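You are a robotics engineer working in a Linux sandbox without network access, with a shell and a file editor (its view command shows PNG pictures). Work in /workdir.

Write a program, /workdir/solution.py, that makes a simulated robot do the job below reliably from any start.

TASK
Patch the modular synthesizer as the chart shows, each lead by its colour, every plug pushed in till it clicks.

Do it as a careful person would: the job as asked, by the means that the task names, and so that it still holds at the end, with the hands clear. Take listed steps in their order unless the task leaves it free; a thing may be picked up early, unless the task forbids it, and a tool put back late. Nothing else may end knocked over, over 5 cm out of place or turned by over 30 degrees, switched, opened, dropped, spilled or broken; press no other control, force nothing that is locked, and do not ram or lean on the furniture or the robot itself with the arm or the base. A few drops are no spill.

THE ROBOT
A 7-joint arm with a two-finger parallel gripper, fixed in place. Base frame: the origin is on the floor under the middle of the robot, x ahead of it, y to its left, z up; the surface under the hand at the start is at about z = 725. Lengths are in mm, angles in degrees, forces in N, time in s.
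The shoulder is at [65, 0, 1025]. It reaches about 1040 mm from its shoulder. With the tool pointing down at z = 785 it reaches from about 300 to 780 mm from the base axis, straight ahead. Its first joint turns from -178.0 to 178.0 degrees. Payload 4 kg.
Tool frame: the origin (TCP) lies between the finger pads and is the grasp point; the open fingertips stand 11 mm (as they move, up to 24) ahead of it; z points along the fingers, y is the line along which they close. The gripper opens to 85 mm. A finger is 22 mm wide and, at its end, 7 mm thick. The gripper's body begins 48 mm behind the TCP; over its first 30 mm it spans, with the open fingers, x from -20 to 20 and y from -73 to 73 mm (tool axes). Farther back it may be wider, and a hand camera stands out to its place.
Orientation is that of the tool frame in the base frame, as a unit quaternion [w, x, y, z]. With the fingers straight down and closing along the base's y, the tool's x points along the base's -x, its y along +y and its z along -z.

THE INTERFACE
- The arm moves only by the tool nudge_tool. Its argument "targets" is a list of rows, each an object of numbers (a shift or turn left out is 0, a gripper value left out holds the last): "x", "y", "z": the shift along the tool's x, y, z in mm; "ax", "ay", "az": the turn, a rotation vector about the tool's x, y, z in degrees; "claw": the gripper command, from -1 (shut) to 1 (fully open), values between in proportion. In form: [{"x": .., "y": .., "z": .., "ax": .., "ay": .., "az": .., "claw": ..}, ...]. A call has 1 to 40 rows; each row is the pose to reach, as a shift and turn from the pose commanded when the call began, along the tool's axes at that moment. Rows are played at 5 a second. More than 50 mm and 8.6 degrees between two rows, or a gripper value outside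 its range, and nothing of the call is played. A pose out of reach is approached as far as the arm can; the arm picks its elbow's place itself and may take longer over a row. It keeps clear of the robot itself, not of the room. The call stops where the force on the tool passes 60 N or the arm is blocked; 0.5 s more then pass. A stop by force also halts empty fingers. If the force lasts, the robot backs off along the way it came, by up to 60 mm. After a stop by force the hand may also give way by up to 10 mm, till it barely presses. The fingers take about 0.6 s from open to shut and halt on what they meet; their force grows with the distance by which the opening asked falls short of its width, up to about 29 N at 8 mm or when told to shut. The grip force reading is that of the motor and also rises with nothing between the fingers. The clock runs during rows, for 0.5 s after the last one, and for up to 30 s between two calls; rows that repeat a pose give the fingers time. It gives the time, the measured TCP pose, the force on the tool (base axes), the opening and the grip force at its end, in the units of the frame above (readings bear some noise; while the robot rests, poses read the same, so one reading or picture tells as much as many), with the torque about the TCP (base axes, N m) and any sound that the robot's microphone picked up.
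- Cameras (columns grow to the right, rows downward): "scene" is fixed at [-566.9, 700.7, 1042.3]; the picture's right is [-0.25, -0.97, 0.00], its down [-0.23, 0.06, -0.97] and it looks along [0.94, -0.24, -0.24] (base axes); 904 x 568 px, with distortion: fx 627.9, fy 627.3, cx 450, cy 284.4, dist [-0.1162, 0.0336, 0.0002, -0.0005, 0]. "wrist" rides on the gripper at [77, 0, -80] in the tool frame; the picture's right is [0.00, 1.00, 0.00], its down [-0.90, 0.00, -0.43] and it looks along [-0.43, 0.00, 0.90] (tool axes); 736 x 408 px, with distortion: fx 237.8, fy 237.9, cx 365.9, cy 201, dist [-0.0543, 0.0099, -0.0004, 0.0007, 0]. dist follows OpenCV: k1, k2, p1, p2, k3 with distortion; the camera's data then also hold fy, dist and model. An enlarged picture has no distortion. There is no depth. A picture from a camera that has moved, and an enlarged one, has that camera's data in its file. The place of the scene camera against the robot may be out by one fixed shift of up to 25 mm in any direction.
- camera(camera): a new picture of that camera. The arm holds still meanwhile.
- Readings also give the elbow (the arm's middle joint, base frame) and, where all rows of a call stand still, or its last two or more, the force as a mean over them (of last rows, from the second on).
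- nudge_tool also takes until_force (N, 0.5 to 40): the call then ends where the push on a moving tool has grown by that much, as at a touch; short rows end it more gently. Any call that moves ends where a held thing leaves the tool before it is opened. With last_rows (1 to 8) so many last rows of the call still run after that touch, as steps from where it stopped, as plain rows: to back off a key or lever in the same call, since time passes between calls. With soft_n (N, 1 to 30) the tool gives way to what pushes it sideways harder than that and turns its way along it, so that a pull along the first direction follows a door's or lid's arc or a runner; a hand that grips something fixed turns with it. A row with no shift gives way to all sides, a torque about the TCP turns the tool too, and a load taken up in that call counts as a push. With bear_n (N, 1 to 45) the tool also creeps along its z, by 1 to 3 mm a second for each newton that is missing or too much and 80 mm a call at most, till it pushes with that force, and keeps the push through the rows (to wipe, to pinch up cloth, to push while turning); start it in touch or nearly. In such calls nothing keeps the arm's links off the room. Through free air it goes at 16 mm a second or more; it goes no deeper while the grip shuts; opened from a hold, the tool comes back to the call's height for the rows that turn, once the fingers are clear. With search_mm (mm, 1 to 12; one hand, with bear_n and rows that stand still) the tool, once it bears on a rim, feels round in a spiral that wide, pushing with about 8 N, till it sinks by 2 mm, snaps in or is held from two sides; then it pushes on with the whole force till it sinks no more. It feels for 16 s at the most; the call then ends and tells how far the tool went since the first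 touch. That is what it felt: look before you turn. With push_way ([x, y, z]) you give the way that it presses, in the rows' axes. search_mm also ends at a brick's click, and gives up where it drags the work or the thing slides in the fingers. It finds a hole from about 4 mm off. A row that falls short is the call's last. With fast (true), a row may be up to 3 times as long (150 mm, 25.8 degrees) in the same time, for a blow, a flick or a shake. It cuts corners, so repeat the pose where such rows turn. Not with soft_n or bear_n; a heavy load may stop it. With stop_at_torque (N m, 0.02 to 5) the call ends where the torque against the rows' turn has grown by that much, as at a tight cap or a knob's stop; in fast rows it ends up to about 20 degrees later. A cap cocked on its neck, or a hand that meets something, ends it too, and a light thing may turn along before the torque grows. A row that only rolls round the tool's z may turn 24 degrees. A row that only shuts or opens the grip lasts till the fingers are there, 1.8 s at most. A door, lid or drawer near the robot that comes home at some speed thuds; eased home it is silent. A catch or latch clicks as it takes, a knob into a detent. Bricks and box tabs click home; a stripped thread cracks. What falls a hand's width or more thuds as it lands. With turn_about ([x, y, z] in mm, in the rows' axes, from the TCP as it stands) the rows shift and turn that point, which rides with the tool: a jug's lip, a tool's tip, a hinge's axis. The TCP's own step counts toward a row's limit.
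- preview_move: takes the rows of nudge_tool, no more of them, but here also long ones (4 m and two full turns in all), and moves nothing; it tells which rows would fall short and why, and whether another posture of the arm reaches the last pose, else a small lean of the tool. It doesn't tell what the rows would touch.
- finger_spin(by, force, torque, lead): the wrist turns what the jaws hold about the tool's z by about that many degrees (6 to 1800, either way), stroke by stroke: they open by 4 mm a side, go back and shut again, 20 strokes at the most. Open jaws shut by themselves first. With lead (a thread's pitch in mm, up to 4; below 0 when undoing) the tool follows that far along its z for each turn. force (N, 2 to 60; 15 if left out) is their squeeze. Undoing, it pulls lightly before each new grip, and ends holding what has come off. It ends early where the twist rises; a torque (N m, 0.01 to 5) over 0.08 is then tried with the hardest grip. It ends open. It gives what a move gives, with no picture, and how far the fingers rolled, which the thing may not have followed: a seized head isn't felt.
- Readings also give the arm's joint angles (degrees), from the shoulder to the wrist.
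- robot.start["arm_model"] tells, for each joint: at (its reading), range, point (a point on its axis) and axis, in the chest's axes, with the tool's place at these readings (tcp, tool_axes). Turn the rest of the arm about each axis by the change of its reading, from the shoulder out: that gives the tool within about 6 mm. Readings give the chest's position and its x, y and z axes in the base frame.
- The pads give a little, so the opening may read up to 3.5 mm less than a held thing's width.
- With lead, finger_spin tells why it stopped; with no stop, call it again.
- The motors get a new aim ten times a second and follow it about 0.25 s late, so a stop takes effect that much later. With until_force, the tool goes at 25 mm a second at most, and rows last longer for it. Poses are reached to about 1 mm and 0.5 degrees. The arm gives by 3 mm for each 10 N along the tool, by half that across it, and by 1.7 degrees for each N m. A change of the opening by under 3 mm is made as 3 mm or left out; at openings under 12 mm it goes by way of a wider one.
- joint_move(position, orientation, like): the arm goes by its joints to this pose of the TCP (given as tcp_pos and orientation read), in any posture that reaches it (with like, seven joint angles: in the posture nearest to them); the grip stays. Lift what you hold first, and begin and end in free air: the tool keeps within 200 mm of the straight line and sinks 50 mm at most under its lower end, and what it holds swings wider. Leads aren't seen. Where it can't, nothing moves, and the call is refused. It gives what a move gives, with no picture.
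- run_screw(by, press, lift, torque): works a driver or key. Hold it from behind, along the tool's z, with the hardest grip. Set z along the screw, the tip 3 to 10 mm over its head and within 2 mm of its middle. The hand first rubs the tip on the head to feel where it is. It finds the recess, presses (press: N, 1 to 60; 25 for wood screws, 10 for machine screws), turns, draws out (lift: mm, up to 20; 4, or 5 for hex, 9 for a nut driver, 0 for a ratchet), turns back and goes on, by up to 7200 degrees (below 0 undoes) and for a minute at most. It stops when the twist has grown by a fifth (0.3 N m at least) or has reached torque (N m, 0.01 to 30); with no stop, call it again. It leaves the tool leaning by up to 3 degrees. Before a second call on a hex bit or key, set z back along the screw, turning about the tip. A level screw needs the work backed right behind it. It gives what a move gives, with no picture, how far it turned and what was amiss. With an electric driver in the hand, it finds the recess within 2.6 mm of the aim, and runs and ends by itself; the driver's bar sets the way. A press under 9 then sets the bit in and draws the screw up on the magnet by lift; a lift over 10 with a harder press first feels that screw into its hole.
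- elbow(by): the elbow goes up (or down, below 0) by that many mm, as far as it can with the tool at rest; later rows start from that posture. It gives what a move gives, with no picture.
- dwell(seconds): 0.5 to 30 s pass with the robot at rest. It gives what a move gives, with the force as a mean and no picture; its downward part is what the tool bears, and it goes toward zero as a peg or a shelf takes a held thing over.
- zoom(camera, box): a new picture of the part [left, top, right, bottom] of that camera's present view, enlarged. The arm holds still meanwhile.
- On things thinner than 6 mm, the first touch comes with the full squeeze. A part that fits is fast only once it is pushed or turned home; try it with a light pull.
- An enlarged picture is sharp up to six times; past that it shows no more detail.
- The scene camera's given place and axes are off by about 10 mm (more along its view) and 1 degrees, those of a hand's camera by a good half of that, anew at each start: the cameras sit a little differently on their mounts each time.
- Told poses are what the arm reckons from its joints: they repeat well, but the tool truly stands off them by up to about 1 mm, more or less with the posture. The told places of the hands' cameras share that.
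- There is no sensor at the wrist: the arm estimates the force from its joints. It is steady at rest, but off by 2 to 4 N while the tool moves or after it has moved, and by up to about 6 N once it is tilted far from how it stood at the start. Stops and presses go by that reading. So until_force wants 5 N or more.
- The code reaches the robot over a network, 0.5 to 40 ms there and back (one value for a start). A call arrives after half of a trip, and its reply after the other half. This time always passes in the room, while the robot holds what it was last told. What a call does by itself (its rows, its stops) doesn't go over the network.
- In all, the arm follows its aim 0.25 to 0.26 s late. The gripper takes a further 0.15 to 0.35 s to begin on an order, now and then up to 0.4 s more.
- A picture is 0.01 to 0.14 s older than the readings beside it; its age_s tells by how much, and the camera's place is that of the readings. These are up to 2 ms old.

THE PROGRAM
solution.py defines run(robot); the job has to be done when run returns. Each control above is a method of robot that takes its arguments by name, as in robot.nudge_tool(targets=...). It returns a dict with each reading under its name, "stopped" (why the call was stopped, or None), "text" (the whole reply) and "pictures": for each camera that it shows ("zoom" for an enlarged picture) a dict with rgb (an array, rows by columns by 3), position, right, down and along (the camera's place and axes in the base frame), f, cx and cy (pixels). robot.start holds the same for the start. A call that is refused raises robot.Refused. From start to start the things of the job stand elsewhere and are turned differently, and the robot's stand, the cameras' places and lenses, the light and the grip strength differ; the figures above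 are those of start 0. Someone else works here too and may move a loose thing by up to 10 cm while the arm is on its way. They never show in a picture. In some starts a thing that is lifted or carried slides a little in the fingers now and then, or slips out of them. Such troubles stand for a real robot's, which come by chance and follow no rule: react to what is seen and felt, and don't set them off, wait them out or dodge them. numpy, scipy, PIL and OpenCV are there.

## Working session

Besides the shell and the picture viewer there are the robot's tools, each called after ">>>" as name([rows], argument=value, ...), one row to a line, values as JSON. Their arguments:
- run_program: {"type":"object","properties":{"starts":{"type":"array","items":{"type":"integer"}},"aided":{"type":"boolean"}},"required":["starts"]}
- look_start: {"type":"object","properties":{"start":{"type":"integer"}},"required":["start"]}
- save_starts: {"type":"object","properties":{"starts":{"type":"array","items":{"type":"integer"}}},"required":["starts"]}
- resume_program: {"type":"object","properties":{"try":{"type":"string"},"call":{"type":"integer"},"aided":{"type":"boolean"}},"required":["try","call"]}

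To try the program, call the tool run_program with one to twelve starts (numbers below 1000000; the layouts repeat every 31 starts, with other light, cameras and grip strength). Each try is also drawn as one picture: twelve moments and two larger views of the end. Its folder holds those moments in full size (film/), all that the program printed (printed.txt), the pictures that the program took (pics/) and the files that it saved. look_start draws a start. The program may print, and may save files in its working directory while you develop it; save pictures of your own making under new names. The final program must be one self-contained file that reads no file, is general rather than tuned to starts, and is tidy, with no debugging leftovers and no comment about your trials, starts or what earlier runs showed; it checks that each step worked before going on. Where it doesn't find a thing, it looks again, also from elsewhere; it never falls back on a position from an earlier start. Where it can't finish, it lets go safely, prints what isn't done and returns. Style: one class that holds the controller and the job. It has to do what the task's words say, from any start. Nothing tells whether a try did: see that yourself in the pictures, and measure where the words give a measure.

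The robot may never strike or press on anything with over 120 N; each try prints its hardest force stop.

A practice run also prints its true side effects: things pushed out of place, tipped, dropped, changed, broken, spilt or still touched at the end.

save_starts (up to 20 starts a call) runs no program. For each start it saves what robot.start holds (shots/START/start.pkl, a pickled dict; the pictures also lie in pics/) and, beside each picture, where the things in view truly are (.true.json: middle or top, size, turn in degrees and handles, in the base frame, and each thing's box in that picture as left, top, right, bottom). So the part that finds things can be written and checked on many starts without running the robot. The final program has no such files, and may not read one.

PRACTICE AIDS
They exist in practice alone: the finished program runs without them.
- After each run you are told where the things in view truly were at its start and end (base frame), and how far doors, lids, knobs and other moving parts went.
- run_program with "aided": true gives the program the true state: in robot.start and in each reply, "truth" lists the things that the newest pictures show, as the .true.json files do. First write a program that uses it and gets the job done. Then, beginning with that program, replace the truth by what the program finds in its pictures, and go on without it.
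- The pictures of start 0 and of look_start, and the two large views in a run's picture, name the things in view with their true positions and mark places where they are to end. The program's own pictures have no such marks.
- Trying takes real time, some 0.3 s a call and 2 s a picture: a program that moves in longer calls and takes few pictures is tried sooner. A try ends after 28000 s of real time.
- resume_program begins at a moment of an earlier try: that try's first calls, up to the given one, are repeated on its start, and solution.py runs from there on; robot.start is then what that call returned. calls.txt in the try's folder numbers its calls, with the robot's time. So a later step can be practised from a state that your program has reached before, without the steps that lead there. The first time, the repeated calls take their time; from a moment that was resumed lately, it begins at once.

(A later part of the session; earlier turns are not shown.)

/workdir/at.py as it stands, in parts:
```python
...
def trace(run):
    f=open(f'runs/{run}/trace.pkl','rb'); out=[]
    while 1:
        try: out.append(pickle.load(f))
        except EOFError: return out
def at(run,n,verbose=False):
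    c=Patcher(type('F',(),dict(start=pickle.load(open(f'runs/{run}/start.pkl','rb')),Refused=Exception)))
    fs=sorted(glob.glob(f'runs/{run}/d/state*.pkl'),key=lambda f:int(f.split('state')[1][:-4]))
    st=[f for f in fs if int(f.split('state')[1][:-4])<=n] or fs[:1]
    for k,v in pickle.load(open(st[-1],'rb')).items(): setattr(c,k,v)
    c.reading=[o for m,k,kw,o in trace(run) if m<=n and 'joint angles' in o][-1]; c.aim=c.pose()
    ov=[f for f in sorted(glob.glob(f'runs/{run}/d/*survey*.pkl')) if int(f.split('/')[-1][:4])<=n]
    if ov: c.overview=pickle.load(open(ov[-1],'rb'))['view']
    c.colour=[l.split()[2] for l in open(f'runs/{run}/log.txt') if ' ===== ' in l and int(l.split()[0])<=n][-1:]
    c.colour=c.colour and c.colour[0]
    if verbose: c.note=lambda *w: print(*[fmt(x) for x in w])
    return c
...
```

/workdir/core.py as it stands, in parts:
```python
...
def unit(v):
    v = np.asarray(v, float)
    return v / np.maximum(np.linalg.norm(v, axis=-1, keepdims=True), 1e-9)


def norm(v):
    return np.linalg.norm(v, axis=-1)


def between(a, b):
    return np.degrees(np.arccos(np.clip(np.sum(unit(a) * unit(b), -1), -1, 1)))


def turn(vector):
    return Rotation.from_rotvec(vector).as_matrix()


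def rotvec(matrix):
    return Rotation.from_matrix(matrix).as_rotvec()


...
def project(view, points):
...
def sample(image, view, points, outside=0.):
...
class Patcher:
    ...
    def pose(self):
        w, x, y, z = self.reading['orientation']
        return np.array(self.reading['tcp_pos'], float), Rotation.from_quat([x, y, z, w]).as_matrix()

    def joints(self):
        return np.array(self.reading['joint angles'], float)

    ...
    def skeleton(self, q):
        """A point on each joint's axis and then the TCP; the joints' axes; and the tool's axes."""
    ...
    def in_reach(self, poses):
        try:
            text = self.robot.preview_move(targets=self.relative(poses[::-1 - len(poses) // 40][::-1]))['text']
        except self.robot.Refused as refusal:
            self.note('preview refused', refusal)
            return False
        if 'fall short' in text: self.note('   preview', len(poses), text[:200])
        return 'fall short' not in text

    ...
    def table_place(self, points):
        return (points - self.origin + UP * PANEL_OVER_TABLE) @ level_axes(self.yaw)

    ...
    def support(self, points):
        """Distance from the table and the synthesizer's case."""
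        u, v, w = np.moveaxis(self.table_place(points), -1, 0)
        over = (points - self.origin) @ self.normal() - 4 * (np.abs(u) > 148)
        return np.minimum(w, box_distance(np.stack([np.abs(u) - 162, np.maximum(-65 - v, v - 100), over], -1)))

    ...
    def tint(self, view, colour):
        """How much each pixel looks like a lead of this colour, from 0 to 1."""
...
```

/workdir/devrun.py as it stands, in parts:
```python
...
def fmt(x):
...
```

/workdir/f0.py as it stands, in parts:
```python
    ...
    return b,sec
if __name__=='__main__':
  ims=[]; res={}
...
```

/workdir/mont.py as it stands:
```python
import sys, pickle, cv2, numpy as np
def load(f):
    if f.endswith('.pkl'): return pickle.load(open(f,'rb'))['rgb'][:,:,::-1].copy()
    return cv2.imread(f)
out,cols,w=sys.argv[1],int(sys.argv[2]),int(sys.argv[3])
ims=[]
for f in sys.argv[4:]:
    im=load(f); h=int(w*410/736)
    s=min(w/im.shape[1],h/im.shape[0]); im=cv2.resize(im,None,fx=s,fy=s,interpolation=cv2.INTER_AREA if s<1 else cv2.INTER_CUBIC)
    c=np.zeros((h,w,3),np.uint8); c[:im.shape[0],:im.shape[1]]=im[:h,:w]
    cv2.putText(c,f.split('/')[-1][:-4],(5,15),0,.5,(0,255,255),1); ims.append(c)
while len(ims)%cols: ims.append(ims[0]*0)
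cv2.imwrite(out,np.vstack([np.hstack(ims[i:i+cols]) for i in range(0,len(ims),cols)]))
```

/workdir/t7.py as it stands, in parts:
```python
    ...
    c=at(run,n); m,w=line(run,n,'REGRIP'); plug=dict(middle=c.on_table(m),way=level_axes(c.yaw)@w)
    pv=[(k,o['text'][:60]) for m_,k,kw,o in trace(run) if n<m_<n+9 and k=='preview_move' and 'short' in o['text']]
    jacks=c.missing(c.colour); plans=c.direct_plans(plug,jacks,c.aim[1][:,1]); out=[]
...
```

```bash
cd /workdir && cat > t8.py <<'E'
from at import *
import glob
def rows_of(c,kw):
    p0,r0=c.aim
    return [(p0+r0@np.array([t.get(k,0) for k in 'xyz']), r0@turn(np.radians([t.get(k,0) for k in ('ax','ay','az')]))) for t in kw['targets']]
def qs(c,q,rows):
    out=[]
    points, axes, tool = c.skeleton(q)
    for p,r in rows:
        for step in range(30):
            J=np.vstack([np.cross(axes, points[7]-points[:7]).T,300*axes.T]); e=np.r_[p-points[7],300*rotvec(r@tool.T)]
            if norm(e)<1: break
            ch=J.T@np.linalg.solve(J@J.T+25*np.eye(6),e); q=q+np.degrees(ch)*min(1,.3/np.abs(ch).max()); points,axes,tool=c.skeleton(q)
        out.append(q)
    return np.array(out)
if __name__=='__main__':
  for f in sorted(glob.glob('runs/016_start*')):
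    run=f[5:]; T=trace(run); c=at(run,100); last=None; prev=-9
    if run.endswith('t1'): print(c.joint_range.T)
    for n,k,kw,o in T:
        if 'joint angles' in o and k!='preview_move': last=o
        if k=='preview_move' and 'fall short' in o['text']:
            if n-prev>1:
                c.reading=last; c.aim=c.pose(); rows=rows_of(c,kw); Q=qs(c,c.joints(),rows)
                m=re.search(r'\(row (\d+): ([^;]*);([^;]*);',o['text']); i=int(m.group(1))-1
                print(run[4:],n,len(rows),'row',i+1,m.group(2)[:22],m.group(3)[9:].replace('degrees',''),fmt(c.joints()),fmt(Q[max(i-1,0)]),fmt(Q[i]),fmt(Q[-1]))
            prev=n
E
python t8.py
```

```text
[[-175. -126. -175.    2. -175. -117. -175.]
 [ 175.  126.  175.  145.  175.  117.  175.]]
start1 489 28 row 28 joint 6, 7 at its end   1.0 mm and 26.0  [16 26 -3 100 6 42 -116] [-44 27 -60 112 26 36 56] [-47 28 -62 113 28 36 62] [-47 28 -62 113 28 36 62]
start1 684 30 row 27 joint 6, 7 at its end   1.0 mm and 30.0  [29 25 6 104 26 67 52] [3 36 38 91 -34 84 -44] [2 36 39 91 -37 85 -48] [-1 37 43 94 -43 85 -59]
start1 1078 22 row 21 joint 6, 7 at its end   1.0 mm and 10.0  [0 51 -18 122 -90 -66 10] [2 26 -46 119 67 64 26] [9 27 -44 126 79 65 18] [13 35 -41 129 87 66 7]
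start10 133 22 row 14 joint 6, 7 at its end   3.0 mm and 37.0  [59 19 3 122 41 23 51] [60 31 25 86 -13 69 -62] [59 32 28 85 -17 72 -73] [50 51 37 89 -51 72 -127]
start11 178 22 row 17 joint 6 at its end (1   6.0 mm and 277.0  [-26 74 -22 49 4 107 156] [-40 56 -2 90 -69 76 29] [-39 54 -1 95 -74 72 22] [-30 40 1 112 -99 49 -22]
start11 287 29 row 24 joint 7 at its end (1   2.0 mm and 60.0  [30 48 -6 57 10 77 -118] [22 40 -35 85 52 69 22] [21 40 -36 86 53 69 26] [19 39 -40 91 59 69 51]
start11 295 28 row 27 joint 7 at its end (1   1.0 mm and 83.0  [84 35 48 117 -2 13 -128] [38 53 -7 53 30 89 39] [38 55 -8 49 30 92 46] [37 57 -9 45 31 96 53]
start11 324 29 row 25 joint 7 at its end (1   1.0 mm and 62.0  [14 36 20 88 -43 70 -59] [33 53 -4 50 19 95 59] [34 53 -5 50 21 95 64] [37 54 -7 53 28 93 78]
start11 483 39 row 36 joint 6 at its end (1   3.0 mm and 156.0  [25 57 18 77 11 78 -130] [-42 22 -54 120 -28 28 79] [-43 26 -56 117 -27 32 84] [-44 40 -59 109 -21 42 95]
start14 164 33 row 28 joint 6, 7 at its end   1.0 mm and 79.0  [81 52 10 54 -6 89 -91] [60 57 -32 44 12 105 71] [59 57 -34 44 13 106 77] [57 65 -34 54 16 90 85]
start14 576 25 row 19 joint 6 at its end (1   6.0 mm and 259.0  [41 61 20 79 -4 91 -161] [70 46 -26 113 63 98 -58] [70 45 -29 117 67 97 -50] [61 41 -41 139 93 81 -5]
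start14 745 39 row 35 joint 6, 7 at its end   3.0 mm and 26.0  [62 52 13 125 59 48 -169] [62 32 -37 123 63 80 -7] [61 31 -39 125 65 78 -4] [62 36 -39 131 76 72 -6]
start14 903 28 row 18 joint 6 at its end (1   4.0 mm and 295.0  [44 41 8 118 -49 56 -132] [70 46 -24 82 36 104 -56] [70 44 -27 86 41 101 -48] [56 33 -46 138 94 69 10]
start15 16 27 row 27 joint 6, 7 at its end   2.0 mm and 11.0  [30 23 -14 106 9 39 92] [95 21 43 113 -1 35 -92] [97 21 45 113 -1 35 -99] [97 21 45 113 -1 35 -99]
start15 961 24 row 24 the arm would meet the  4.0 mm and 156.0  [37 5 -3 138 -83 4 -91] [35 8 -7 87 -4 73 1] [37 9 -8 85 1 75 3] [37 9 -8 85 1 75 3]
start15 1030 28 row 26 the arm would meet the  3.0 mm and 155.0  [8 8 -22 138 -86 12 -98] [10 9 -30 91 -7 69 -6] [12 10 -31 88 -3 71 -5] [16 10 -33 85 5 75 -1]
start2 89 26 row 19 joint 6, 7 at its end   3.0 mm and 72.0  [11 49 -24 105 11 69 138] [-24 32 23 112 -42 90 55] [-25 31 26 114 -46 89 48] [-23 30 42 135 -73 72 5]
start2 428 30 row 24 joint 7 at its end (1   0.0 mm and 48.0  [49 29 -1 106 48 30 34] [37 39 12 78 -23 56 -62] [36 39 13 78 -25 56 -66] [30 40 14 81 -44 56 -89]
start2 461 30 row 24 joint 7 at its end (1   0.0 mm and 49.0  [35 31 -21 105 61 38 25] [26 40 -7 74 -8 58 -73] [25 40 -7 75 -11 57 -77] [19 40 -5 80 -29 51 -99]
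start2 486 30 row 24 joint 7 at its end (1   0.0 mm and 49.0  [44 30 -8 106 53 32 31] [33 39 6 76 -17 57 -66] [32 39 6 76 -20 57 -70] [27 40 8 80 -39 55 -92]
start2 515 34 row 25 joint 7 at its end (1   0.0 mm and 69.0  [48 32 -4 96 40 38 74] [41 39 16 76 -23 57 -36] [40 40 17 76 -26 58 -41] [35 41 23 81 -50 60 -85]
start21 392 36 row 28 joint 6, 7 at its end   2.0 mm and 90.0  [54 12 -13 130 52 38 85] [35 26 14 91 -15 77 3] [34 26 15 90 -17 78 -1] [29 41 16 102 -33 56 -7]
start21 878 33 row 28 joint 6, 7 at its end   2.0 mm and 89.0  [-12 10 -59 140 126 3 38] [40 20 -51 93 48 84 -77] [39 20 -50 90 45 85 -80] [34 23 -48 71 28 92 -91]
start3 16 27 row 27 joint 7 at its end (1   0.0 mm and 25.0  [75 28 22 98 -14 44 -93] [15 23 -35 108 3 35 83] [13 24 -38 108 4 35 90] [13 24 -38 108 4 35 90]
start3 779 36 row 27 joint 6, 7 at its end   1.0 mm and 44.0  [46 31 -19 97 41 68 53] [26 30 8 92 -22 67 -44] [25 29 9 94 -25 66 -48] [22 25 17 107 -45 57 -78]
start3 840 22 row 15 joint 6, 7 at its end   1.0 mm and 33.0  [61 11 26 135 -59 25 -34] [58 27 5 90 -1 74 76] [58 29 2 87 2 77 85] [62 46 -11 90 26 68 132]
start3 892 23 row 14 joint 6, 7 at its end   1.0 mm and 33.0  [35 13 4 131 -51 25 -36] [47 29 -16 89 15 79 56] [48 31 -18 88 20 81 65] [64 53 -28 102 61 78 107]
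start3 1145 22 row 17 joint 6, 7 at its end   2.0 mm and 67.0  [35 36 -25 118 56 34 72] [27 24 -5 93 -6 72 -25] [26 24 -2 94 -9 72 -34] [24 39 -0 108 -18 43 -40]
start3 1167 25 row 20 joint 6, 7 at its end   2.0 mm and 69.0  [12 50 -40 95 22 56 117] [43 16 -1 105 13 58 -53] [45 15 2 107 13 56 -64] [51 34 9 121 20 23 -92]
start3 1254 25 row 25 joint 6, 7 at its end   4.0 mm and 114.0  [25 16 -47 130 84 23 85] [36 17 -35 78 17 78 -17] [34 17 -34 77 14 78 -20] [34 17 -34 77 14 78 -20]
start4 15 24 row 24 joint 6, 7 at its end   1.0 mm and 8.0  [21 24 -38 111 29 41 60] [56 16 1 108 3 44 -99] [58 16 2 108 2 44 -107] [58 16 2 108 2 44 -107]
start4 208 39 row 31 the arm would meet the  1.0 mm and 97.0  [64 10 -13 131 -5 24 -62] [59 46 -44 75 21 98 81] [60 48 -46 72 23 101 88] [64 68 -48 68 35 100 113]
start4 839 29 row 25 joint 6, 7 at its end   1.0 mm and 92.0  [66 17 -28 126 59 37 107] [73 17 -4 114 12 46 -14] [73 17 -3 114 10 46 -19] [73 16 0 115 4 45 -33]
start4 1004 30 row 25 joint 4 at its end (1   3.0 mm and 78.0  [30 21 11 109 -39 59 9] [68 8 -4 132 56 32 55] [68 7 -4 134 60 29 59] [63 2 -0 142 85 12 79]
start5 83 29 row 26 joint 6, 7 at its end   2.0 mm and 22.0  [-12 37 46 91 -43 89 -26] [12 33 12 89 16 74 74] [13 32 11 91 19 72 78] [15 29 8 97 27 66 89]
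start5 117 33 row 29 joint 6, 7 at its end   2.0 mm and 27.0  [-30 44 4 76 -12 81 124] [-12 22 39 119 -50 60 -11] [-11 21 40 120 -51 59 -16] [-5 18 45 126 -54 54 -40]
start5 512 25 row 18 joint 6 at its end (1   10.0 mm and 272.0  [-12 63 18 62 -9 97 -122] [29 42 -12 101 62 85 -34] [29 40 -14 106 67 82 -27] [18 32 -23 127 98 52 21]
start6 16 27 row 27 joint 6, 7 at its end   0.0 mm and 19.0  [63 31 53 129 89 -49 17] [102 31 56 106 -17 37 -82] [101 32 57 104 -20 41 -86] [101 32 57 104 -20 41 -86]
start6 147 20 row 13 joint 6 at its end (1   6.0 mm and 322.0  [35 55 46 55 -54 108 -98] [53 56 26 44 -9 106 47] [55 54 24 46 -5 103 57] [66 43 9 70 23 81 125]
start6 154 39 row 24 joint 6, 7 at its end   1.0 mm and 43.0  [68 4 22 134 16 12 -141] [17 16 -24 117 26 35 34] [15 17 -25 116 27 36 41] [1 39 -37 112 48 36 117]
start6 428 28 row 28 joint 6, 7 at its end   1.0 mm and 15.0  [30 25 -11 104 7 40 96] [91 22 43 111 -4 35 -87] [93 23 45 112 -5 35 -93] [93 23 45 112 -5 35 -93]
start6 444 33 row 28 joint 6, 7 at its end   2.0 mm and 28.0  [19 36 27 99 -52 57 -14] [8 65 -8 43 -8 94 122] [9 67 -9 40 -6 96 129] [11 75 -14 24 1 107 162]
start6 631 30 row 28 joint 6, 7 at its end   1.0 mm and 41.0  [73 32 -19 104 50 47 21] [92 73 19 37 12 99 -118] [91 76 21 32 11 103 -125] [89 83 23 19 8 112 -138]
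start6 1363 28 row 26 joint 6, 7 at its end   3.0 mm and 123.0  [11 10 -16 135 -84 15 -98] [13 11 -24 88 -8 70 -4] [15 11 -25 86 -3 72 -3] [19 12 -27 83 5 75 2]
start8 18 8 row 1 the arm would meet the  7.0 mm and 5.0  [96 16 38 113 -16 42 -60] [100 19 39 111 -15 43 -69] [100 19 39 111 -15 43 -69] [127 32 57 105 -9 49 -122]
start8 746 24 row 24 joint 7 at its end (1   0.0 mm and 5.0  [20 23 -12 115 -3 24 -50] [4 46 -53 85 40 67 89] [4 48 -54 84 41 69 96] [4 48 -54 84 41 69 96]
```

```bash
cd /workdir && cat > t9.py <<'E'
from at import *
import glob
tot=0;flip=0;okflip=0
for f in sorted(glob.glob('runs/016_start*')):
    run=f[5:]; T=trace(run)
    for n,k,kw,o in T:
        if k=='preview_move':
            w=np.array([[t.get(a,0) for a in ('ax','ay','az')] for t in kw['targets']]); d=norm(np.diff(w,axis=0)) if len(w)>1 else np.zeros(1)
            if 'fall short' in o['text']:
                tot+=1; flip+=d.max()>100
                if d.max()<=100: print(run,n,len(w),norm(w).max().round(),o['text'][:200])
            else: okflip+=d.max()>100
print(tot,flip,okflip)
E
python t9.py
```

```text
016_start8 18 8 43.0 would fall short: row 1, 2, 3, 4, 5, 6, 7, 8 (row 1: the arm would meet the robot's body; short by 7.0 mm and 5.0 degrees; another posture of the arm reaches the last pose)
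016_start8 19 4 21.0 would fall short: row 1, 2, 3, 4 (row 1: the arm would meet the robot's body; short by 16.0 mm and 6.0 degrees; another posture of the arm reaches the last pose)
138 136 25
```

```bash
cd /workdir && sed -n '/^701 =====/,/^916 =====/p' runs/016_start3/log.txt | grep -v "preview\|went\|to table\|elbow" | cut -c1-230; ls runs/016_start3/d | grep jpg | awk -F_ '$1>=701 && $1<=916' | tr '\n' ' '
```

```text
701 ===== purple ((4 1)) 861.10
706 in sight purple (0.60) ((0.82 False [203.4 74.5 7.7] [0.28 0.92 -0.29]))
706 costs (170.00) (0.00)
709 confirm [0.79 0.82] [203.7 74.7 8.5] [0.29 0.91 -0.29]
711 plan 156.76 75 [27 61 -0 63 -20 60 9] None
713 hover [0.74 0.79 0.82] 0.54 [203.4 74.4 8.3] [0.29 0.91 -0.28] [26 58 2 59 -21 67 9]
715 at grasp [-1.5 -1.3 0.8] [0.80 0.40 0.30]
716 straddling [0.74] [0.74] [-0.15 -0.13 -0.05] 0.49
717 shut 11.60 40.90
719 held 0.66 tip [26.0 0.6 32.1] angle 75.11 0.28 was [26.2 0.0 32.2] 75.07
723 laid True [222.4 -50.9 8.0] [-0.30 0.00 -0.50]
724 REGRIP (None [222.6 -50.8 6.0] [0.29 0.96 0.00])
727 skimmed 75 [-0.2 -1.1 4.2] [-1.4 -1.5 5.6]
728 straddling [0.53] [0.54] [0.9 3.0 0.3] 26.95
729 shut 0.00 33.20
733 ===== purple ((4 1)) 898.20
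737 in sight purple (0.68) ((0.86 True [224.2 -43.7 5.8] [0.73 0.68 0.00]))
737 costs (170.00) (0.00)
739 plan 149.32 90 [31 49 0 92 0 39 -31] None
741 hover [0.71 0.87] 0.69 [223.8 -44.0 6.1] [0.73 0.68 0.00] [38 42 13 91 -12 48 -21]
743 at grasp [-1.8 0.0 8.8] [2.0 1.3 0.9]
744 straddling [0.75] [0.75] [0.10 -0.00 -0.06] 1.04
745 shut 0.00 30.90
749 ===== purple ((4 1)) 913.30
753 in sight purple (0.68) ((0.83 True [224.2 -43.6 5.8] [0.73 0.68 0.00]))
753 costs (170.00) (0.00)
755 plan 178.11 120 [24 69 0 52 -11 88 -20] None
757 hover [0.66 0.82] 0.68 [224.1 -43.5 5.8] [0.74 0.68 0.00] [24 65 3 47 -14 96 -20]
759 at grasp [-2.1 0.4 9.1] [0.90 0.70 0.20]
760 straddling [0.69] [0.69] [-0.24 0.09 -0.06] 0.50
761 shut 0.00 30.80
765 ===== purple ((4 1)) 928.20
769 in sight purple (0.61) ((0.74 False [224.5 -44.1 5.6] [0.73 0.68 0.09]))
769 costs (170.00) (0.00)
772 confirm [0.75 0.69] [224.4 -43.9 5.7] [0.74 0.67 -0.01]
780    rehearsal failed 11
784 CABLE [0.70 0.68 0.69 0.09 0.68 0.68 0.69 0.69 0.68 0.67 0.68 0.68 0.71 0.69 0.70 0.70 0.70 0.71 0.69] [[208.9 -58.1 5.9] [190.7 -73.6 5.0] [172.9 -89.2 2.1] [154.9 -105.1 2.2] [137.9 -121.9 2.4] [119.6 -137.0 5.2] [104.5 -155
786 plan 14.54 115 [25 62 0 66 -11 76 -21] None
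789 at grasp [-1.9 0.2 8.9] [0.9 1.7 1.3]
790 pinch failed 0.00
794 ===== purple ((4 1)) 955.50
798 in sight purple (0.58) ((0.74 False [224.4 -44.0 5.8] [0.74 0.67 0.09]))
798 costs (170.00) (0.00)
801 confirm [0.74 0.70] [224.5 -43.6 5.7] [0.75 0.66 -0.02]
804 plan 151.05 90 [31 49 0 91 -1 41 -31] None
806 hover [0.72 0.74 0.71] 0.68 [224.3 -44.0 6.0] [0.74 0.67 0.00] [33 43 5 90 -6 48 -27]
808 at grasp [-2.3 0.6 9.3] [1.20 1.40 0.80]
809 straddling [0.75] [0.75] [0.07 -0.03 -0.28] 1.66
810 shut 0.00 32.60
814 ===== purple ((4 1)) 977.50
818 in sight purple (0.68) ((0.85 True [224.8 -43.9 5.8] [0.74 0.67 0.00]))
818 costs (170.00) (0.00)
820 plan 184.23 60 [42 44 0 122 -57 -20 16] None
822 hover [0.85 0.86] 0.82 [224.4 -44.2 5.6] [0.74 0.67 0.00] [65 37 31 125 1 -3 -47]
824 at grasp [-2.3 0.9 9.1] [0.2 1.8 0.4]
825 straddling [0.80] [0.80] [-0.19 0.07 -0.12] 1.19
826 shut 0.00 33.20
830 ===== yellow ((1 2) (2 0)) 993.00
836 in sight yellow (0.71 0.48 0.45) ((0.71 False [45.6 -99.7 14.9] [0.14 -0.83 -0.55]))
836 costs (202.15) (1)
839 confirm [0.59 0.71] [45.4 -100.2 14.7] [0.14 -0.82 -0.55]
851 plan 136.45 45 [58 52 23 91 -30 61 -132] ((1 2) 240.00 59.87)
853 hover [0.54 0.59 0.72] 0.45 [45.1 -100.2 15.1] [0.15 -0.83 -0.54] [56 44 22 91 -25 66 -134]
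855 at grasp [-2.1 0.7 9.6] [1.1 1.7 0.7]
856 straddling [0.68] [0.68] [1.5 1.4 1.8] 1.77
857 shut 0.00 33.70
861 ===== yellow ((1 2) (2 0)) 1019.20
867 in sight yellow (0.73 0.52 0.40) ((0.84 False [44.7 -106.4 11.5] [0.17 -0.84 -0.51]) (0.77 False [82.6 -82.3 13.7] [0.66 -0.49 -0.57]))
867 costs (150.29 174.26) (0.28 1)
867    rehearsal failed 17
870 confirm [0.82 0.84] [44.6 -106.0 14.1] [0.17 -0.84 -0.52]
872 plan 120.51 45 [61 52 -8 89 27 63 135] ((1 2) 240.00 13.85)
874 hover [0.83 0.81 0.84] 0.58 [44.4 -106.1 14.2] [0.18 -0.83 -0.53] [51 50 -31 88 39 76 123]
876 at grasp [-2.2 0.3 9.7] [1.7 1.8 1.1]
877 straddling [0.79] [0.79] [-0.45 0.10 0.26] 1.78
878 shut 0.00 32.90
882 ===== yellow ((1 2) (2 0)) 1045.20
888 in sight yellow (0.75 0.45 0.38) ((0.82 False [54.0 -105.7 13.2] [0.30 -0.80 -0.52]) (0.79 False [83.1 -82.7 15.0] [0.66 -0.49 -0.57]))
888 costs (262.19 174.47) (0.92 1)
888    rehearsal failed 14
891 confirm [0.74 0.79] [82.8 -83.0 15.3] [0.66 -0.49 -0.57]
900 plan 153.27 105 [14 56 0 133 -115 54 23] None
902 hover [0.84 0.74 0.79] 0.27 [82.7 -83.2 15.7] [0.65 -0.48 -0.58] [14 48 9 137 -104 59 16]
904 at grasp [-2.4 1.1 9.1] [0.10 -0.30 1.40]
905 straddling [0.76] [0.76] [0.08 -0.02 0.16] 0.55
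906 shut 2.30 40.60
909    move ended stopped in row 9: the held thing left the tool; the commanded pose is now the measured one 245.17 [-0.70 0.40 0.20] [19 22 9 116 -62 64 -43]
912 laid False [91.1 -94.1 4.9] [0.20 0.50 0.20]
916 ===== yellow ((1 2) (2 0)) 1087.80
0701_scene.jpg 0705_survey_purple.jpg 0706_examine_purple.jpg 0709_confirm_purple.jpg 0713_hover_purple.jpg 0716_straddle_purple.jpg 0719_held_purple.jpg 0728_straddle_purple.jpg 0733_scene.jpg 0736_survey_purple.jpg 0737_examine_purple.jpg 0741_hover_purple.jpg 0744_straddle_purple.jpg 0749_scene.jpg 0752_survey_purple.jpg 0753_examine_purple.jpg 0757_hover_purple.jpg 0760_straddle_purple.jpg 0765_scene.jpg 0768_survey_purple.jpg 0769_examine_purple.jpg 0772_confirm_purple.jpg 0784_cable_0.jpg 0784_cable_1.jpg 0784_cable_2.jpg 0794_scene.jpg 0797_survey_purple.jpg 0798_examine_purple.jpg 0801_confirm_purple.jpg 0806_hover_purple.jpg 0809_straddle_purple.jpg 0814_scene.jpg 0817_survey_purple.jpg 0818_examine_purple.jpg 0822_hover_purple.jpg 0825_straddle_purple.jpg 0830_scene.jpg 0833_survey_yellow.jpg 0834_examine_yellow.jpg 0835_examine_yellow.jpg 0836_examine_yellow.jpg 0839_confirm_yellow.jpg 0853_hover_yellow.jpg 0856_straddle_yellow.jpg 0861_scene.jpg 0865_survey_yellow.jpg 0866_examine_yellow.jpg 0867_examine_yellow.jpg 0870_confirm_yellow.jpg 0874_hover_yellow.jpg 0877_straddle_yellow.jpg 0882_scene.jpg 0886_survey_yellow.jpg 0887_examine_yellow.jpg 0888_examine_yellow.jpg 0891_confirm_yellow.jpg 0902_hover_yellow.jpg 0905_straddle_yellow.jpg 0916_scene.jpg 
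```

```bash
cd /workdir && cat > t10.py <<'E'
from at import *
run,a,b=sys.argv[1],int(sys.argv[2]),int(sys.argv[3])
for n,k,kw,o in trace(run):
    if a<=n<=b and k!='preview_move':
        print(n,k,{x:y for x,y in kw.items() if x!='targets'},len(kw.get('targets',[])),fmt(np.array([kw['targets'][-1].get(x,0) for x in 'xyz'])) if 'targets' in kw else '','|',o['text'][:330].replace('\n',' / '))
E
python t10.py 016_start3 721 743
```

```text
721 nudge_tool {} 21 [-143.3 44.8 -60.5] | t: 885.9 / tcp_pos: [467.9, 243.1, 858.6] / orientation: [-0.036, 0.957, 0.257, 0.127] / wrist_force: [0.0, 0.0, -0.3] / ft_torque: [-0.21, 0.13, -0.11] / opening: 11.6 / finger_force: 40.9 / joint angles: [35.7, 27.2, 6.9, 113.2, -7.9, 24.8, 6.8] / elbow: [220.0, 107.9, 1398.9] / joints allow a turn about the tool's z of: [240.0, -240.0] / chest p
722 nudge_tool {} 4 [-17.0 0.0 63.7] | t: 887.2 / tcp_pos: [468.2, 243.3, 791.6] / orientation: [-0.036, 0.957, 0.257, 0.127] / wrist_force: [-0.7, 0.2, -0.6] / ft_torque: [0.0, -0.09, 0.0] / opening: 11.6 / finger_force: 41.4 / joint angles: [33.3, 35.5, 3.7, 116.1, -9.4, 13.5, 8.4] / elbow: [267.8, 129.9, 1367.1] / joints allow a turn about the tool's z of: [240.0, -240.0] / chest pos
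723 nudge_tool {'until_force': 11} 11 [15.2 0.1 40.2] | t: 890.0 / tcp_pos: [489.8, 256.6, 757.2] / orientation: [-0.036, 0.957, 0.258, 0.126] / wrist_force: [-0.3, 0.0, -0.5] / ft_torque: [-0.09, 0.04, 0.06] / opening: 11.6 / finger_force: 40.7 / joint angles: [32.7, 41.8, 2.8, 112.0, -9.6, 11.2, 8.5] / elbow: [298.9, 147.0, 1338.2] / joints allow a turn about the tool's z of: [240.0, -240.0] / chest p
724 nudge_tool {} 1 [0.00 0.00 0.00] | t: 891.1 / tcp_pos: [490.0, 256.6, 757.3] / orientation: [-0.036, 0.957, 0.258, 0.127] / wrist_force: [-0.3, 0.0, -0.3] / mean force: [-0.35, 0.04, -0.35] / ft_torque: [-0.12, 0.04, 0.07] / opening: 15.2 / finger_force: 0.1 / joint angles: [32.7, 41.8, 2.8, 112.0, -9.6, 11.2, 8.5] / elbow: [298.9, 147.0, 1338.2] / joints allow a turn about the tool
727 nudge_tool {'until_force': 16} 3 [-0.7 -0.6 4.3] | t: 893.2 / tcp_pos: [490.8, 256.4, 756.2] / orientation: [-0.035, 0.957, 0.257, 0.129] / wrist_force: [-1.4, -1.5, 5.6] / ft_torque: [-0.14, 0.07, 0.06] / opening: 15.6 / finger_force: 0.1 / joint angles: [32.7, 42.0, 2.9, 112.1, -9.6, 10.7, 8.4] / elbow: [300.0, 148.2, 1337.1] / joints allow a turn about the tool's z of: [240.0, -240.0] / chest po
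729 nudge_tool {} 1 [0.00 0.00 0.00] | t: 895.1 / tcp_pos: [490.3, 258.5, 760.7] / orientation: [-0.039, 0.957, 0.256, 0.128] / wrist_force: [0.7, 0.2, 0.6] / mean force: [-2.02, -1.01, 12.24] / ft_torque: [-0.11, 0.18, -0.04] / opening: 0.0 / finger_force: 33.2 / joint angles: [32.4, 41.4, 2.5, 111.9, -9.7, 11.5, 8.5] / elbow: [297.9, 145.1, 1340.2] / joints allow a turn about the tool
730 nudge_tool {} 1 [0.00 0.00 0.00] | t: 896.3 / tcp_pos: [490.3, 258.6, 760.6] / orientation: [-0.039, 0.957, 0.256, 0.128] / wrist_force: [0.8, 0.2, 0.4] / mean force: [0.71, 0.28, 0.59] / ft_torque: [-0.14, 0.19, -0.03] / opening: 22.0 / finger_force: 0.0 / joint angles: [32.4, 41.5, 2.5, 111.9, -9.7, 11.5, 8.5] / elbow: [297.9, 145.1, 1340.2] / joints allow a turn about the tool's 
732 nudge_tool {} 7 [12.2 0.0 -109.3] | t: 898.2 / tcp_pos: [475.8, 249.5, 870.0] / orientation: [-0.039, 0.957, 0.257, 0.128] / wrist_force: [0.1, 0.3, 0.1] / ft_torque: [-0.06, 0.04, -0.11] / opening: 22.0 / finger_force: 0.0 / joint angles: [35.2, 26.8, 6.3, 110.8, -7.1, 27.4, 5.9] / elbow: [218.9, 104.8, 1399.9] / joints allow a turn about the tool's z of: [230.0, -240.0] / chest pos
735 nudge_tool {} 7 [-10.7 17.7 -94.9] | t: 900.3 / tcp_pos: [454.6, 215.5, 957.9] / orientation: [-0.042, 0.912, 0.396, 0.096] / wrist_force: [0.3, 0.6, 0.0] / ft_torque: [-0.18, 0.15, 0.05] / opening: 22.0 / finger_force: 0.0 / joint angles: [26.5, 16.9, 1.4, 105.2, -6.7, 47.0, 25.8] / elbow: [172.0, 49.9, 1427.0] / joints allow a turn about the tool's z of: [260.0, -220.0] / chest posi
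739 nudge_tool {} 13 [36.3 0.9 155.2] | t: 905.2 / tcp_pos: [501.2, 265.1, 813.6] / orientation: [-0.005, 1.0, -0.003, 0.002] / wrist_force: [0.7, 0.8, 0.4] / ft_torque: [-0.1, 0.16, -0.09] / opening: 22.0 / finger_force: 0.1 / joint angles: [38.5, 42.3, 12.8, 91.2, -12.3, 47.5, -20.8] / elbow: [286.0, 172.0, 1335.0] / joints allow a turn about the tool's z of: [190.0, -250.0] / chest po
742 nudge_tool {} 1 [-0.5 -0.1 16.7] | t: 906.3 / tcp_pos: [501.1, 265.3, 796.7] / orientation: [-0.005, 1.0, -0.003, 0.002] / wrist_force: [0.8, 0.3, 0.4] / ft_torque: [-0.2, 0.19, 0.03] / opening: 22.0 / finger_force: 0.1 / joint angles: [38.2, 43.8, 12.4, 91.9, -12.7, 45.2, -20.5] / elbow: [292.8, 177.1, 1327.0] / joints allow a turn about the tool's z of: [190.0, -250.0] / chest pos
743 nudge_tool {'until_force': 12} 9 [0.0 -0.0 38.0] | t: 908.6 / tcp_pos: [500.3, 265.5, 758.8] / orientation: [-0.005, 1.0, -0.002, 0.002] / wrist_force: [2.0, 1.3, 0.9] / ft_torque: [-0.21, 0.35, 0.08] / opening: 22.0 / finger_force: 0.1 / joint angles: [37.6, 47.6, 11.3, 93.0, -13.6, 40.3, -19.8] / elbow: [310.1, 186.1, 1308.1] / joints allow a turn about the tool's z of: [190.0, -250.0] / chest po
```

```bash
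cd /workdir && python - <<'E'
from at import *
for n,k,kw,o in trace('016_start3'):
    if n in(727,729,730): print(n,kw,o['text'],o['stopped'],list(o.keys()),'\n')
E
```

```text
727 {'targets': [{'x': -0.46297216863093155, 'y': -0.6210872077231702, 'z': 3.477081756314396, 'ax': -0.039664638997170834, 'ay': 0.10761016718569409, 'az': 0.0684221360869666}, {'x': -0.671384374633184, 'y': -0.6210872077231702, 'z': 4.260772054432578, 'ax': -0.03966463899716936, 'ay': 0.1076101671856925, 'az': 0.06842213608696676}, {'x': -0.671384374633184, 'y': -0.6210872077231702, 'z': 4.260772054432578, 'ax': -0.03966463899716979, 'ay': 0.10761016718569089, 'az': 0.06842213608696825}], 'until_force': 16} t: 893.2
tcp_pos: [490.8, 256.4, 756.2]
orientation: [-0.035, 0.957, 0.257, 0.129]
wrist_force: [-1.4, -1.5, 5.6]
ft_torque: [-0.14, 0.07, 0.06]
opening: 15.6
finger_force: 0.1
joint angles: [32.7, 42.0, 2.9, 112.1, -9.6, 10.7, 8.4]
elbow: [300.0, 148.2, 1337.1]
joints allow a turn about the tool's z of: [240.0, -240.0]
chest position: [-0.0, -0.1, 1024.8]
chest axes: [[1.0, 0.0, 0.0001], [0.0, 1.0, 0.0001], [-0.0001, -0.0001, 1.0]]
hardest press of base, trunk or arm so far: 35 N
stops so far: 1 None ['stopped', 'text', 't', 'tcp_pos', 'orientation', 'wrist_force', 'ft_torque', 'opening', 'finger_force', 'joint angles', 'elbow', "joints allow a turn about the tool's z of", 'chest position', 'chest axes', 'hardest press of base, trunk or arm so far', 'stops so far'] 

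729 {'targets': [{'claw': -1.0}]} t: 895.1
tcp_pos: [490.3, 258.5, 760.7]
orientation: [-0.039, 0.957, 0.256, 0.128]
wrist_force: [0.7, 0.2, 0.6]
mean force: [-2.02, -1.01, 12.24]
ft_torque: [-0.11, 0.18, -0.04]
opening: 0.0
finger_force: 33.2
joint angles: [32.4, 41.4, 2.5, 111.9, -9.7, 11.5, 8.5]
elbow: [297.9, 145.1, 1340.2]
joints allow a turn about the tool's z of: [240.0, -240.0]
chest position: [0.1, -0.0, 1024.8]
chest axes: [[1.0, 0.0, 0.0], [0.0, 1.0, 0.0], [0.0, 0.0, 1.0]]
hardest press of base, trunk or arm so far: 35 N
stops so far: 1
stopped in row 1: the held thing left the tool; the commanded pose is now the measured one stopped in row 1: the held thing left the tool; the commanded pose is now the measured one ['stopped', 'text', 't', 'tcp_pos', 'orientation', 'wrist_force', 'mean force', 'ft_torque', 'opening', 'finger_force', 'joint angles', 'elbow', "joints allow a turn about the tool's z of", 'chest position', 'chest axes', 'hardest press of base, trunk or arm so far', 'stops so far', 'stopped in row 1'] 

730 {'targets': [{'claw': -0.48235294117647054}]} t: 896.3
tcp_pos: [490.3, 258.6, 760.6]
orientation: [-0.039, 0.957, 0.256, 0.128]
wrist_force: [0.8, 0.2, 0.4]
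mean force: [0.71, 0.28, 0.59]
ft_torque: [-0.14, 0.19, -0.03]
opening: 22.0
finger_force: 0.0
joint angles: [32.4, 41.5, 2.5, 111.9, -9.7, 11.5, 8.5]
elbow: [297.9, 145.1, 1340.2]
joints allow a turn about the tool's z of: [240.0, -240.0]
chest position: [0.1, -0.0, 1024.8]
chest axes: [[1.0, 0.0, 0.0], [0.0, 1.0, 0.0], [0.0, 0.0, 1.0]]
hardest press of base, trunk or arm so far: 35 N
stops so far: 1 None ['stopped', 'text', 't', 'tcp_pos', 'orientation', 'wrist_force', 'mean force', 'ft_torque', 'opening', 'finger_force', 'joint angles', 'elbow', "joints allow a turn about the tool's z of", 'chest position', 'chest axes', 'hardest press of base, trunk or arm so far', 'stops so far'] 
```

```bash
cd /workdir && python - <<'E'
from at import *
for f in sorted(glob.glob('runs/016_start*')):
    run=f[5:]
    print(run,[(n,o['stopped'][18:45]) for n,k,kw,o in trace(run) if o['stopped'] and (k!='nudge_tool' or 'claw' in kw['targets'][0])])
E
sed -n '/^972 =====/,/^1039 =====/p' runs/016_start11/log.txt | grep -v "preview\|went\|to table\|elbow" | cut -c1-230;  ls runs/016_start11/d | grep jpg | awk -F_ '$1>=940 && $1<=1039' | tr '\n' ' '
```

```text
016_start1 []
016_start10 []
016_start11 []
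016_start14 []
016_start15 []
016_start2 [(656, 'the held thing left the too')]
016_start21 []
016_start3 [(729, 'the held thing left the too')]
016_start4 []
016_start5 []
016_start6 []
016_start8 []
972 ===== red ((2 1)) 1207.30
976 in sight red (0.42) ((0.50 False [32.6 -65.6 47.9] [-0.23 0.22 0.95]))
976 costs (270) (1)
979 confirm [0.11 0.47] [32.2 -65.9 50.3] [0.34 -0.17 0.92]
983 in sight red (0.30) ((0.54 False [32.8 -73.6 42.6] [0.58 -0.46 0.68]))
983 costs (270) (1)
986 confirm [0.28 0.38] [33.0 -69.9 31.7] [0.56 -0.09 -0.83]
989 in sight red () ()
989 costs () ()
993 in sight red (0.63) ((0.66 False [42.0 -71.3 16.3] [0.40 -0.21 -0.89]))
993 costs (110.28) (0.00)
996 confirm [0.29 0.54] [42.2 -71.3 17.3] [0.13 -0.06 -0.99]
1000 in sight red (0.52) ()
1000 costs () ()
1004 in sight red (0.51 0.37 0.32) ((0.64 False [15.3 -77.1 36.2] [0.15 -0.60 0.78]))
1004 costs (270) (1)
1007 confirm [0.09 0.54] [19.8 -75.2 30.1] [0.91 -0.37 -0.18]
1011 in sight red (0.48) ((0.54 False [16.4 -65.1 33.6] [0.82 -0.26 -0.50]))
1011 costs (108.71) (0.00)
1014 confirm [0.27 0.54] [37.0 -70.1 10.9] [0.81 -0.28 -0.51]
1018 in sight red (0.59) ((0.51 False [99.6 87.5 93.6] [0.73 0.58 0.37]))
1018 costs (170.00) (0.00)
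1021 confirm [0.08 0.50] [100.2 87.3 94.6] [0.75 0.59 0.30]
1025 in sight red (0.60 0.48) ((0.56 False [69.8 87.0 96.7] [-0.90 0.39 -0.22]))
1025 costs (101.43) (0.00)
1028 confirm [0.00 0.57] [69.7 87.9 96.7] [-0.90 0.40 -0.18]
1038 CABLE [-0.05 0.00 0.00 0.00 0.00 0.00 0.20 0.20 0.20 0.20 0.20 0.20 0.20 0.20 0.20 0.20 0.15 0.20 0.20 0.20 0.20 0.20 0.20 0.20 0.20 0.20 0.13 0.20 0.20 0.20 0.00 0.00 0.00 0.00 0.00 0.00 0.00 0.00 0.00 0.00 0.00 0.00 0.00] [
1039 ===== red ((2 1)) 1272.80
0943_held_blue.jpg 0955_scene.jpg 0958_inspect.jpg 0961_inspect.jpg 0964_inspect.jpg 0967_inspect.jpg 0975_survey_red.jpg 0976_examine_red.jpg 0979_confirm_red.jpg 0982_survey_red.jpg 0983_examine_red.jpg 0986_confirm_red.jpg 0989_survey_red.jpg 0992_survey_red.jpg 0993_examine_red.jpg 0996_confirm_red.jpg 0999_survey_red.jpg 1000_examine_red.jpg 1003_survey_red.jpg 1004_examine_red.jpg 1007_confirm_red.jpg 1010_survey_red.jpg 1011_examine_red.jpg 1014_confirm_red.jpg 1017_survey_red.jpg 1018_examine_red.jpg 1021_confirm_red.jpg 1024_survey_red.jpg 1025_examine_red.jpg 1028_confirm_red.jpg 1038_cable_0.jpg 1038_cable_1.jpg 1038_cable_2.jpg 1039_scene.jpg 
```

```bash
cd /workdir && D=runs/016_start11/d; python mont.py m.jpg 2 900 $D/0955_scene.jpg $D/0961_inspect.jpg $D/0967_inspect.jpg $D/0993_examine_red.jpg $D/0996_confirm_red.jpg $D/1038_cable_1.jpg
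```

```text
(no output)
```

View /workdir/m.jpg

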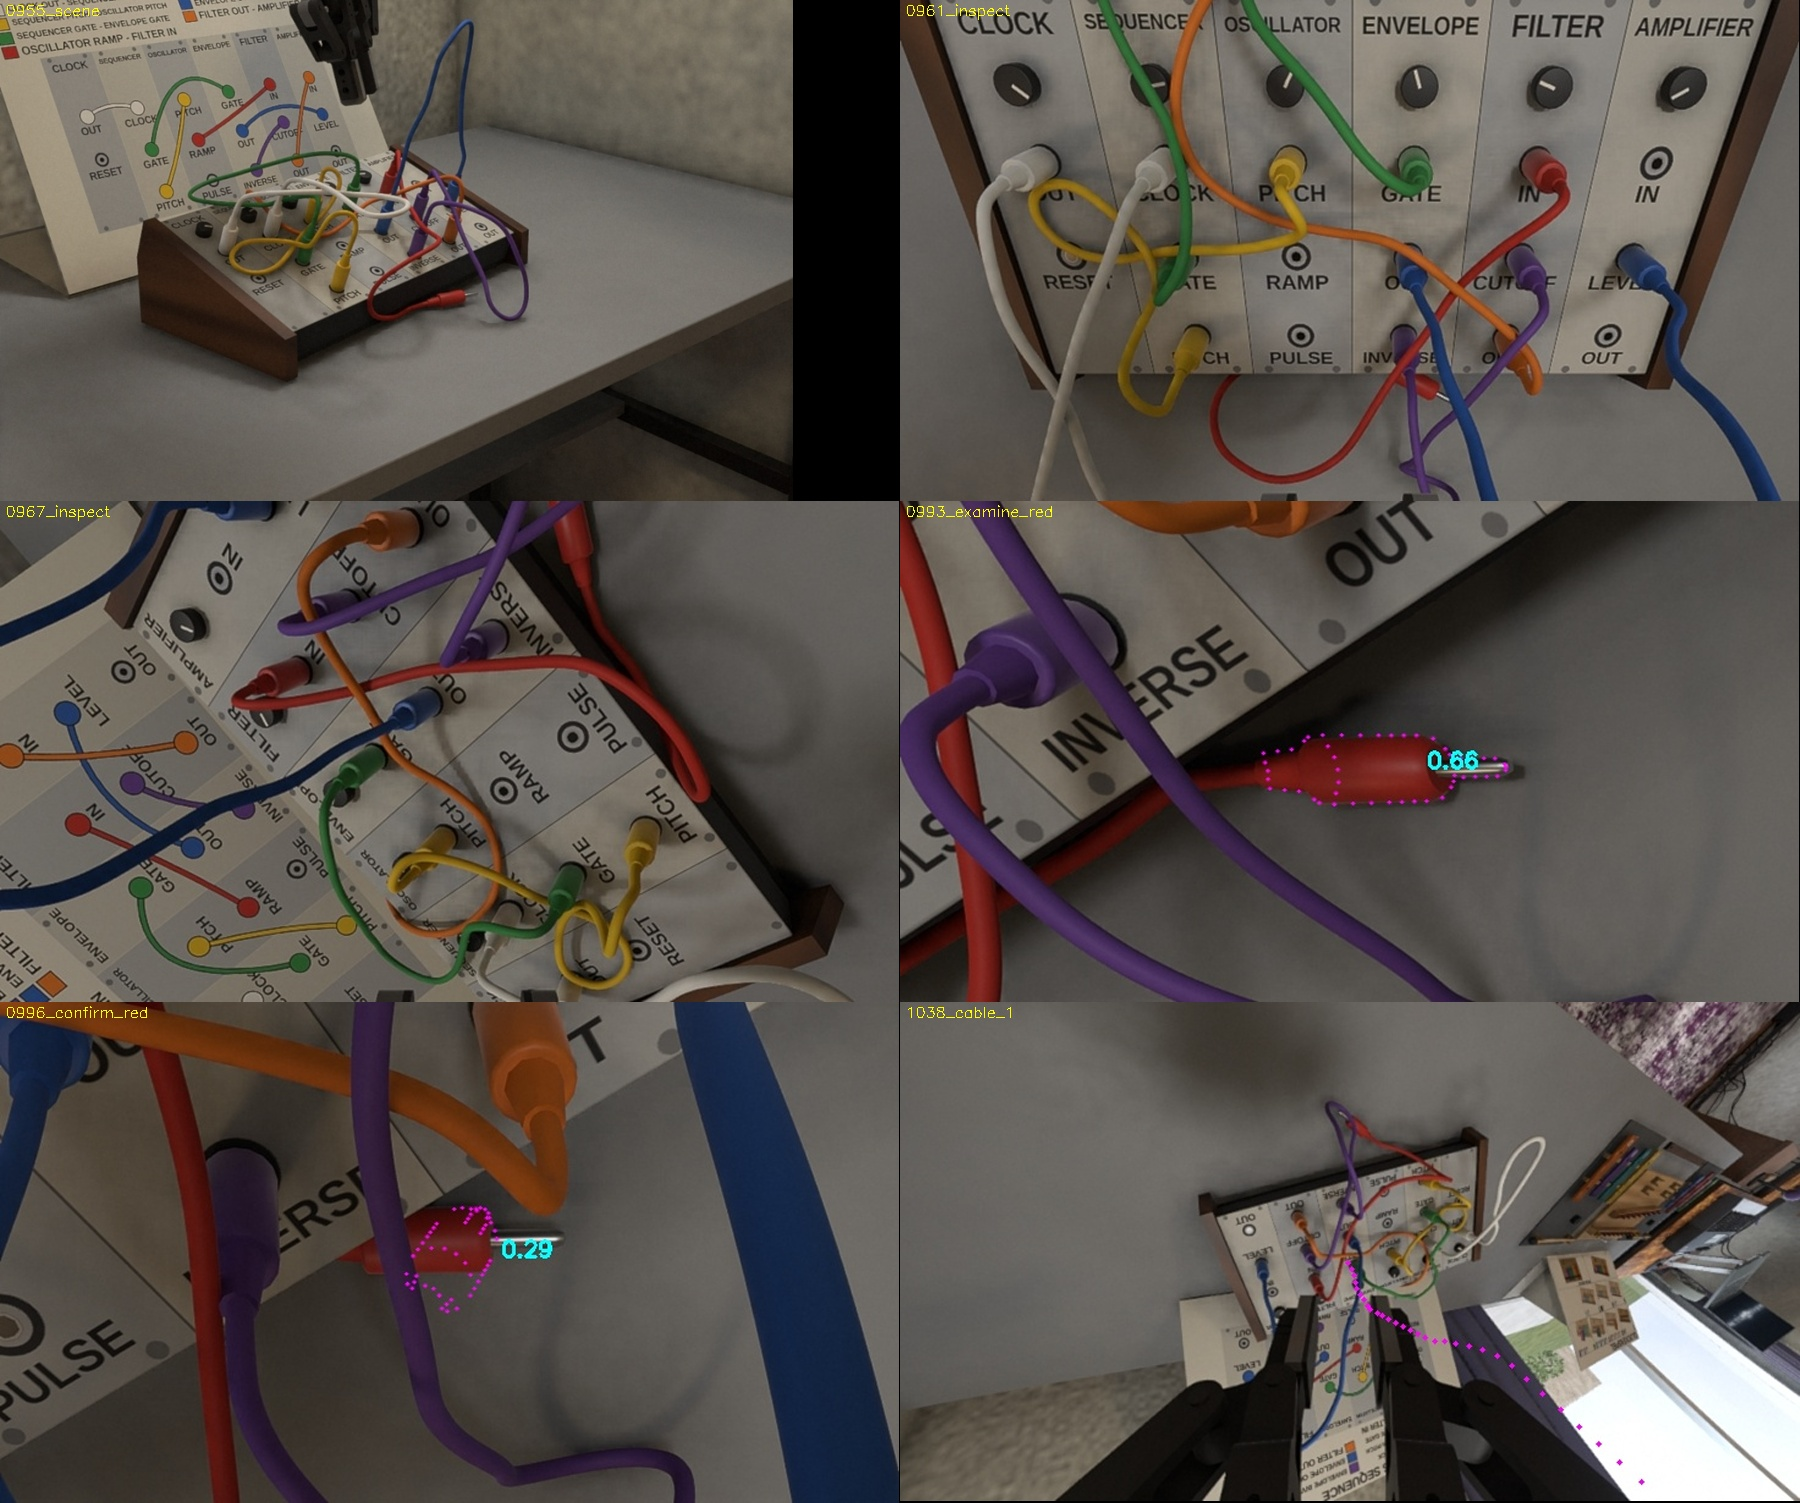

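```bash
cd /workdir && cat > t11.py <<'E'
from at import *
run='016_start11'
c=at(run,993,True)
A=pickle.load(open(f'runs/{run}/d/0993_examine_red.pkl','rb')); B=pickle.load(open(f'runs/{run}/d/0996_confirm_red.pkl','rb'))
a,b=A['view'],B['view']
print(A['plugs'])
m=A['plugs'][0][1]
print('eyes',c.table_place(a['eye']),c.table_place(b['eye']),between(a['eye']-m,b['eye']-m))
along=m+np.arange(-24,100,3.)[:,None]*unit(a['eye']-m)
thick = cv2.distanceTransform(np.uint8(c.tint(b,'red') > 0.5), cv2.DIST_L2, 5)
for p,t,s in zip(along,sample(thick,b,along),c.support(along)): print(fmt(c.table_place(p)),fmt(t),fmt(s),fmt(project(b,p)))
E
python t11.py
```

```text
[(np.float64(0.6551930307385716), array([581.77508681,   6.21921652, 741.345639  ]), array([-0.14933034, -0.42629946, -0.89217107]))]
eyes [ 190.90295955 -157.2982621   328.02203082] [ 97.20537904 -14.96619298 250.76376486] 29.738462644521366
[31.9 -65.5 -4.7] 0.00 -4.75 [328.5 179.6]
[33.2 -66.2 -2.1] 1.44 -2.12 [333.4 182.9]
[34.4 -66.9 0.5] 5.38 0.50 [338.4 186.2]
[35.7 -67.6 3.1] 9.57 2.65 [343.5 189.7]
[37.0 -68.4 5.8] 14.05 3.37 [348.7 193.1]
[38.2 -69.1 8.4] 18.62 4.10 [354.0 196.7]
[39.5 -69.8 11.0] 21.64 4.82 [359.3 200.3]
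[40.7 -70.5 13.6] 17.06 5.55 [364.8 203.9]
[42.0 -71.3 16.3] 13.59 6.27 [370.4 207.7]
[43.2 -72.0 18.9] 9.50 7.00 [376.1 211.5]
[44.5 -72.7 21.5] 5.59 7.72 [381.9 215.4]
[45.7 -73.4 24.1] 1.62 8.45 [387.8 219.4]
[47.0 -74.2 26.8] 0.00 9.17 [393.8 223.4]
[48.2 -74.9 29.4] 0.00 9.92 [400.0 227.6]
[49.5 -75.6 32.0] 0.00 11.13 [406.3 231.8]
[50.8 -76.3 34.7] 0.00 12.86 [412.7 236.1]
[52.0 -77.1 37.3] 0.00 14.92 [419.3 240.5]
[53.3 -77.8 39.9] 0.00 17.19 [426.0 245.0]
[54.5 -78.5 42.5] 0.00 19.61 [432.8 249.6]
[55.8 -79.2 45.2] 0.00 22.12 [439.8 254.2]
[57.0 -80.0 47.8] 0.00 24.69 [446.9 259.0]
[58.3 -80.7 50.4] 0.00 27.31 [454.2 263.9]
[59.5 -81.4 53.0] 0.00 29.97 [461.6 268.9]
[60.8 -82.1 55.7] 0.00 32.65 [469.3 274.0]
[62.1 -82.9 58.3] 0.00 35.35 [477.1 279.3]
[63.3 -83.6 60.9] 0.00 38.07 [485.0 284.6]
[64.6 -84.3 63.5] 0.00 40.80 [493.2 290.1]
[65.8 -85.0 66.2] 0.00 43.54 [501.6 295.7]
[67.1 -85.8 68.8] 0.00 46.29 [510.1 301.4]
[68.3 -86.5 71.4] 0.00 49.04 [518.9 307.3]
[69.6 -87.2 74.1] 0.00 51.80 [527.8 313.3]
[70.8 -87.9 76.7] 0.00 54.57 [537.0 319.5]
[72.1 -88.7 79.3] 0.00 57.34 [546.5 325.8]
[73.3 -89.4 81.9] 0.00 60.12 [556.1 332.3]
[74.6 -90.1 84.6] 0.00 62.89 [566.1 339.0]
[75.9 -90.8 87.2] 0.00 65.68 [576.2 345.8]
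[77.1 -91.6 89.8] 0.00 68.46 [586.7 352.8]
[78.4 -92.3 92.4] 0.00 71.25 [597.4 360.0]
[79.6 -93.0 95.1] 0.00 74.03 [608.4 367.4]
[80.9 -93.7 97.7] 0.00 76.82 [619.7 375.0]
[82.1 -94.5 100.3] 0.00 79.61 [631.4 382.8]
[83.4 -95.2 102.9] 0.00 82.41 [643.4 390.8]
```

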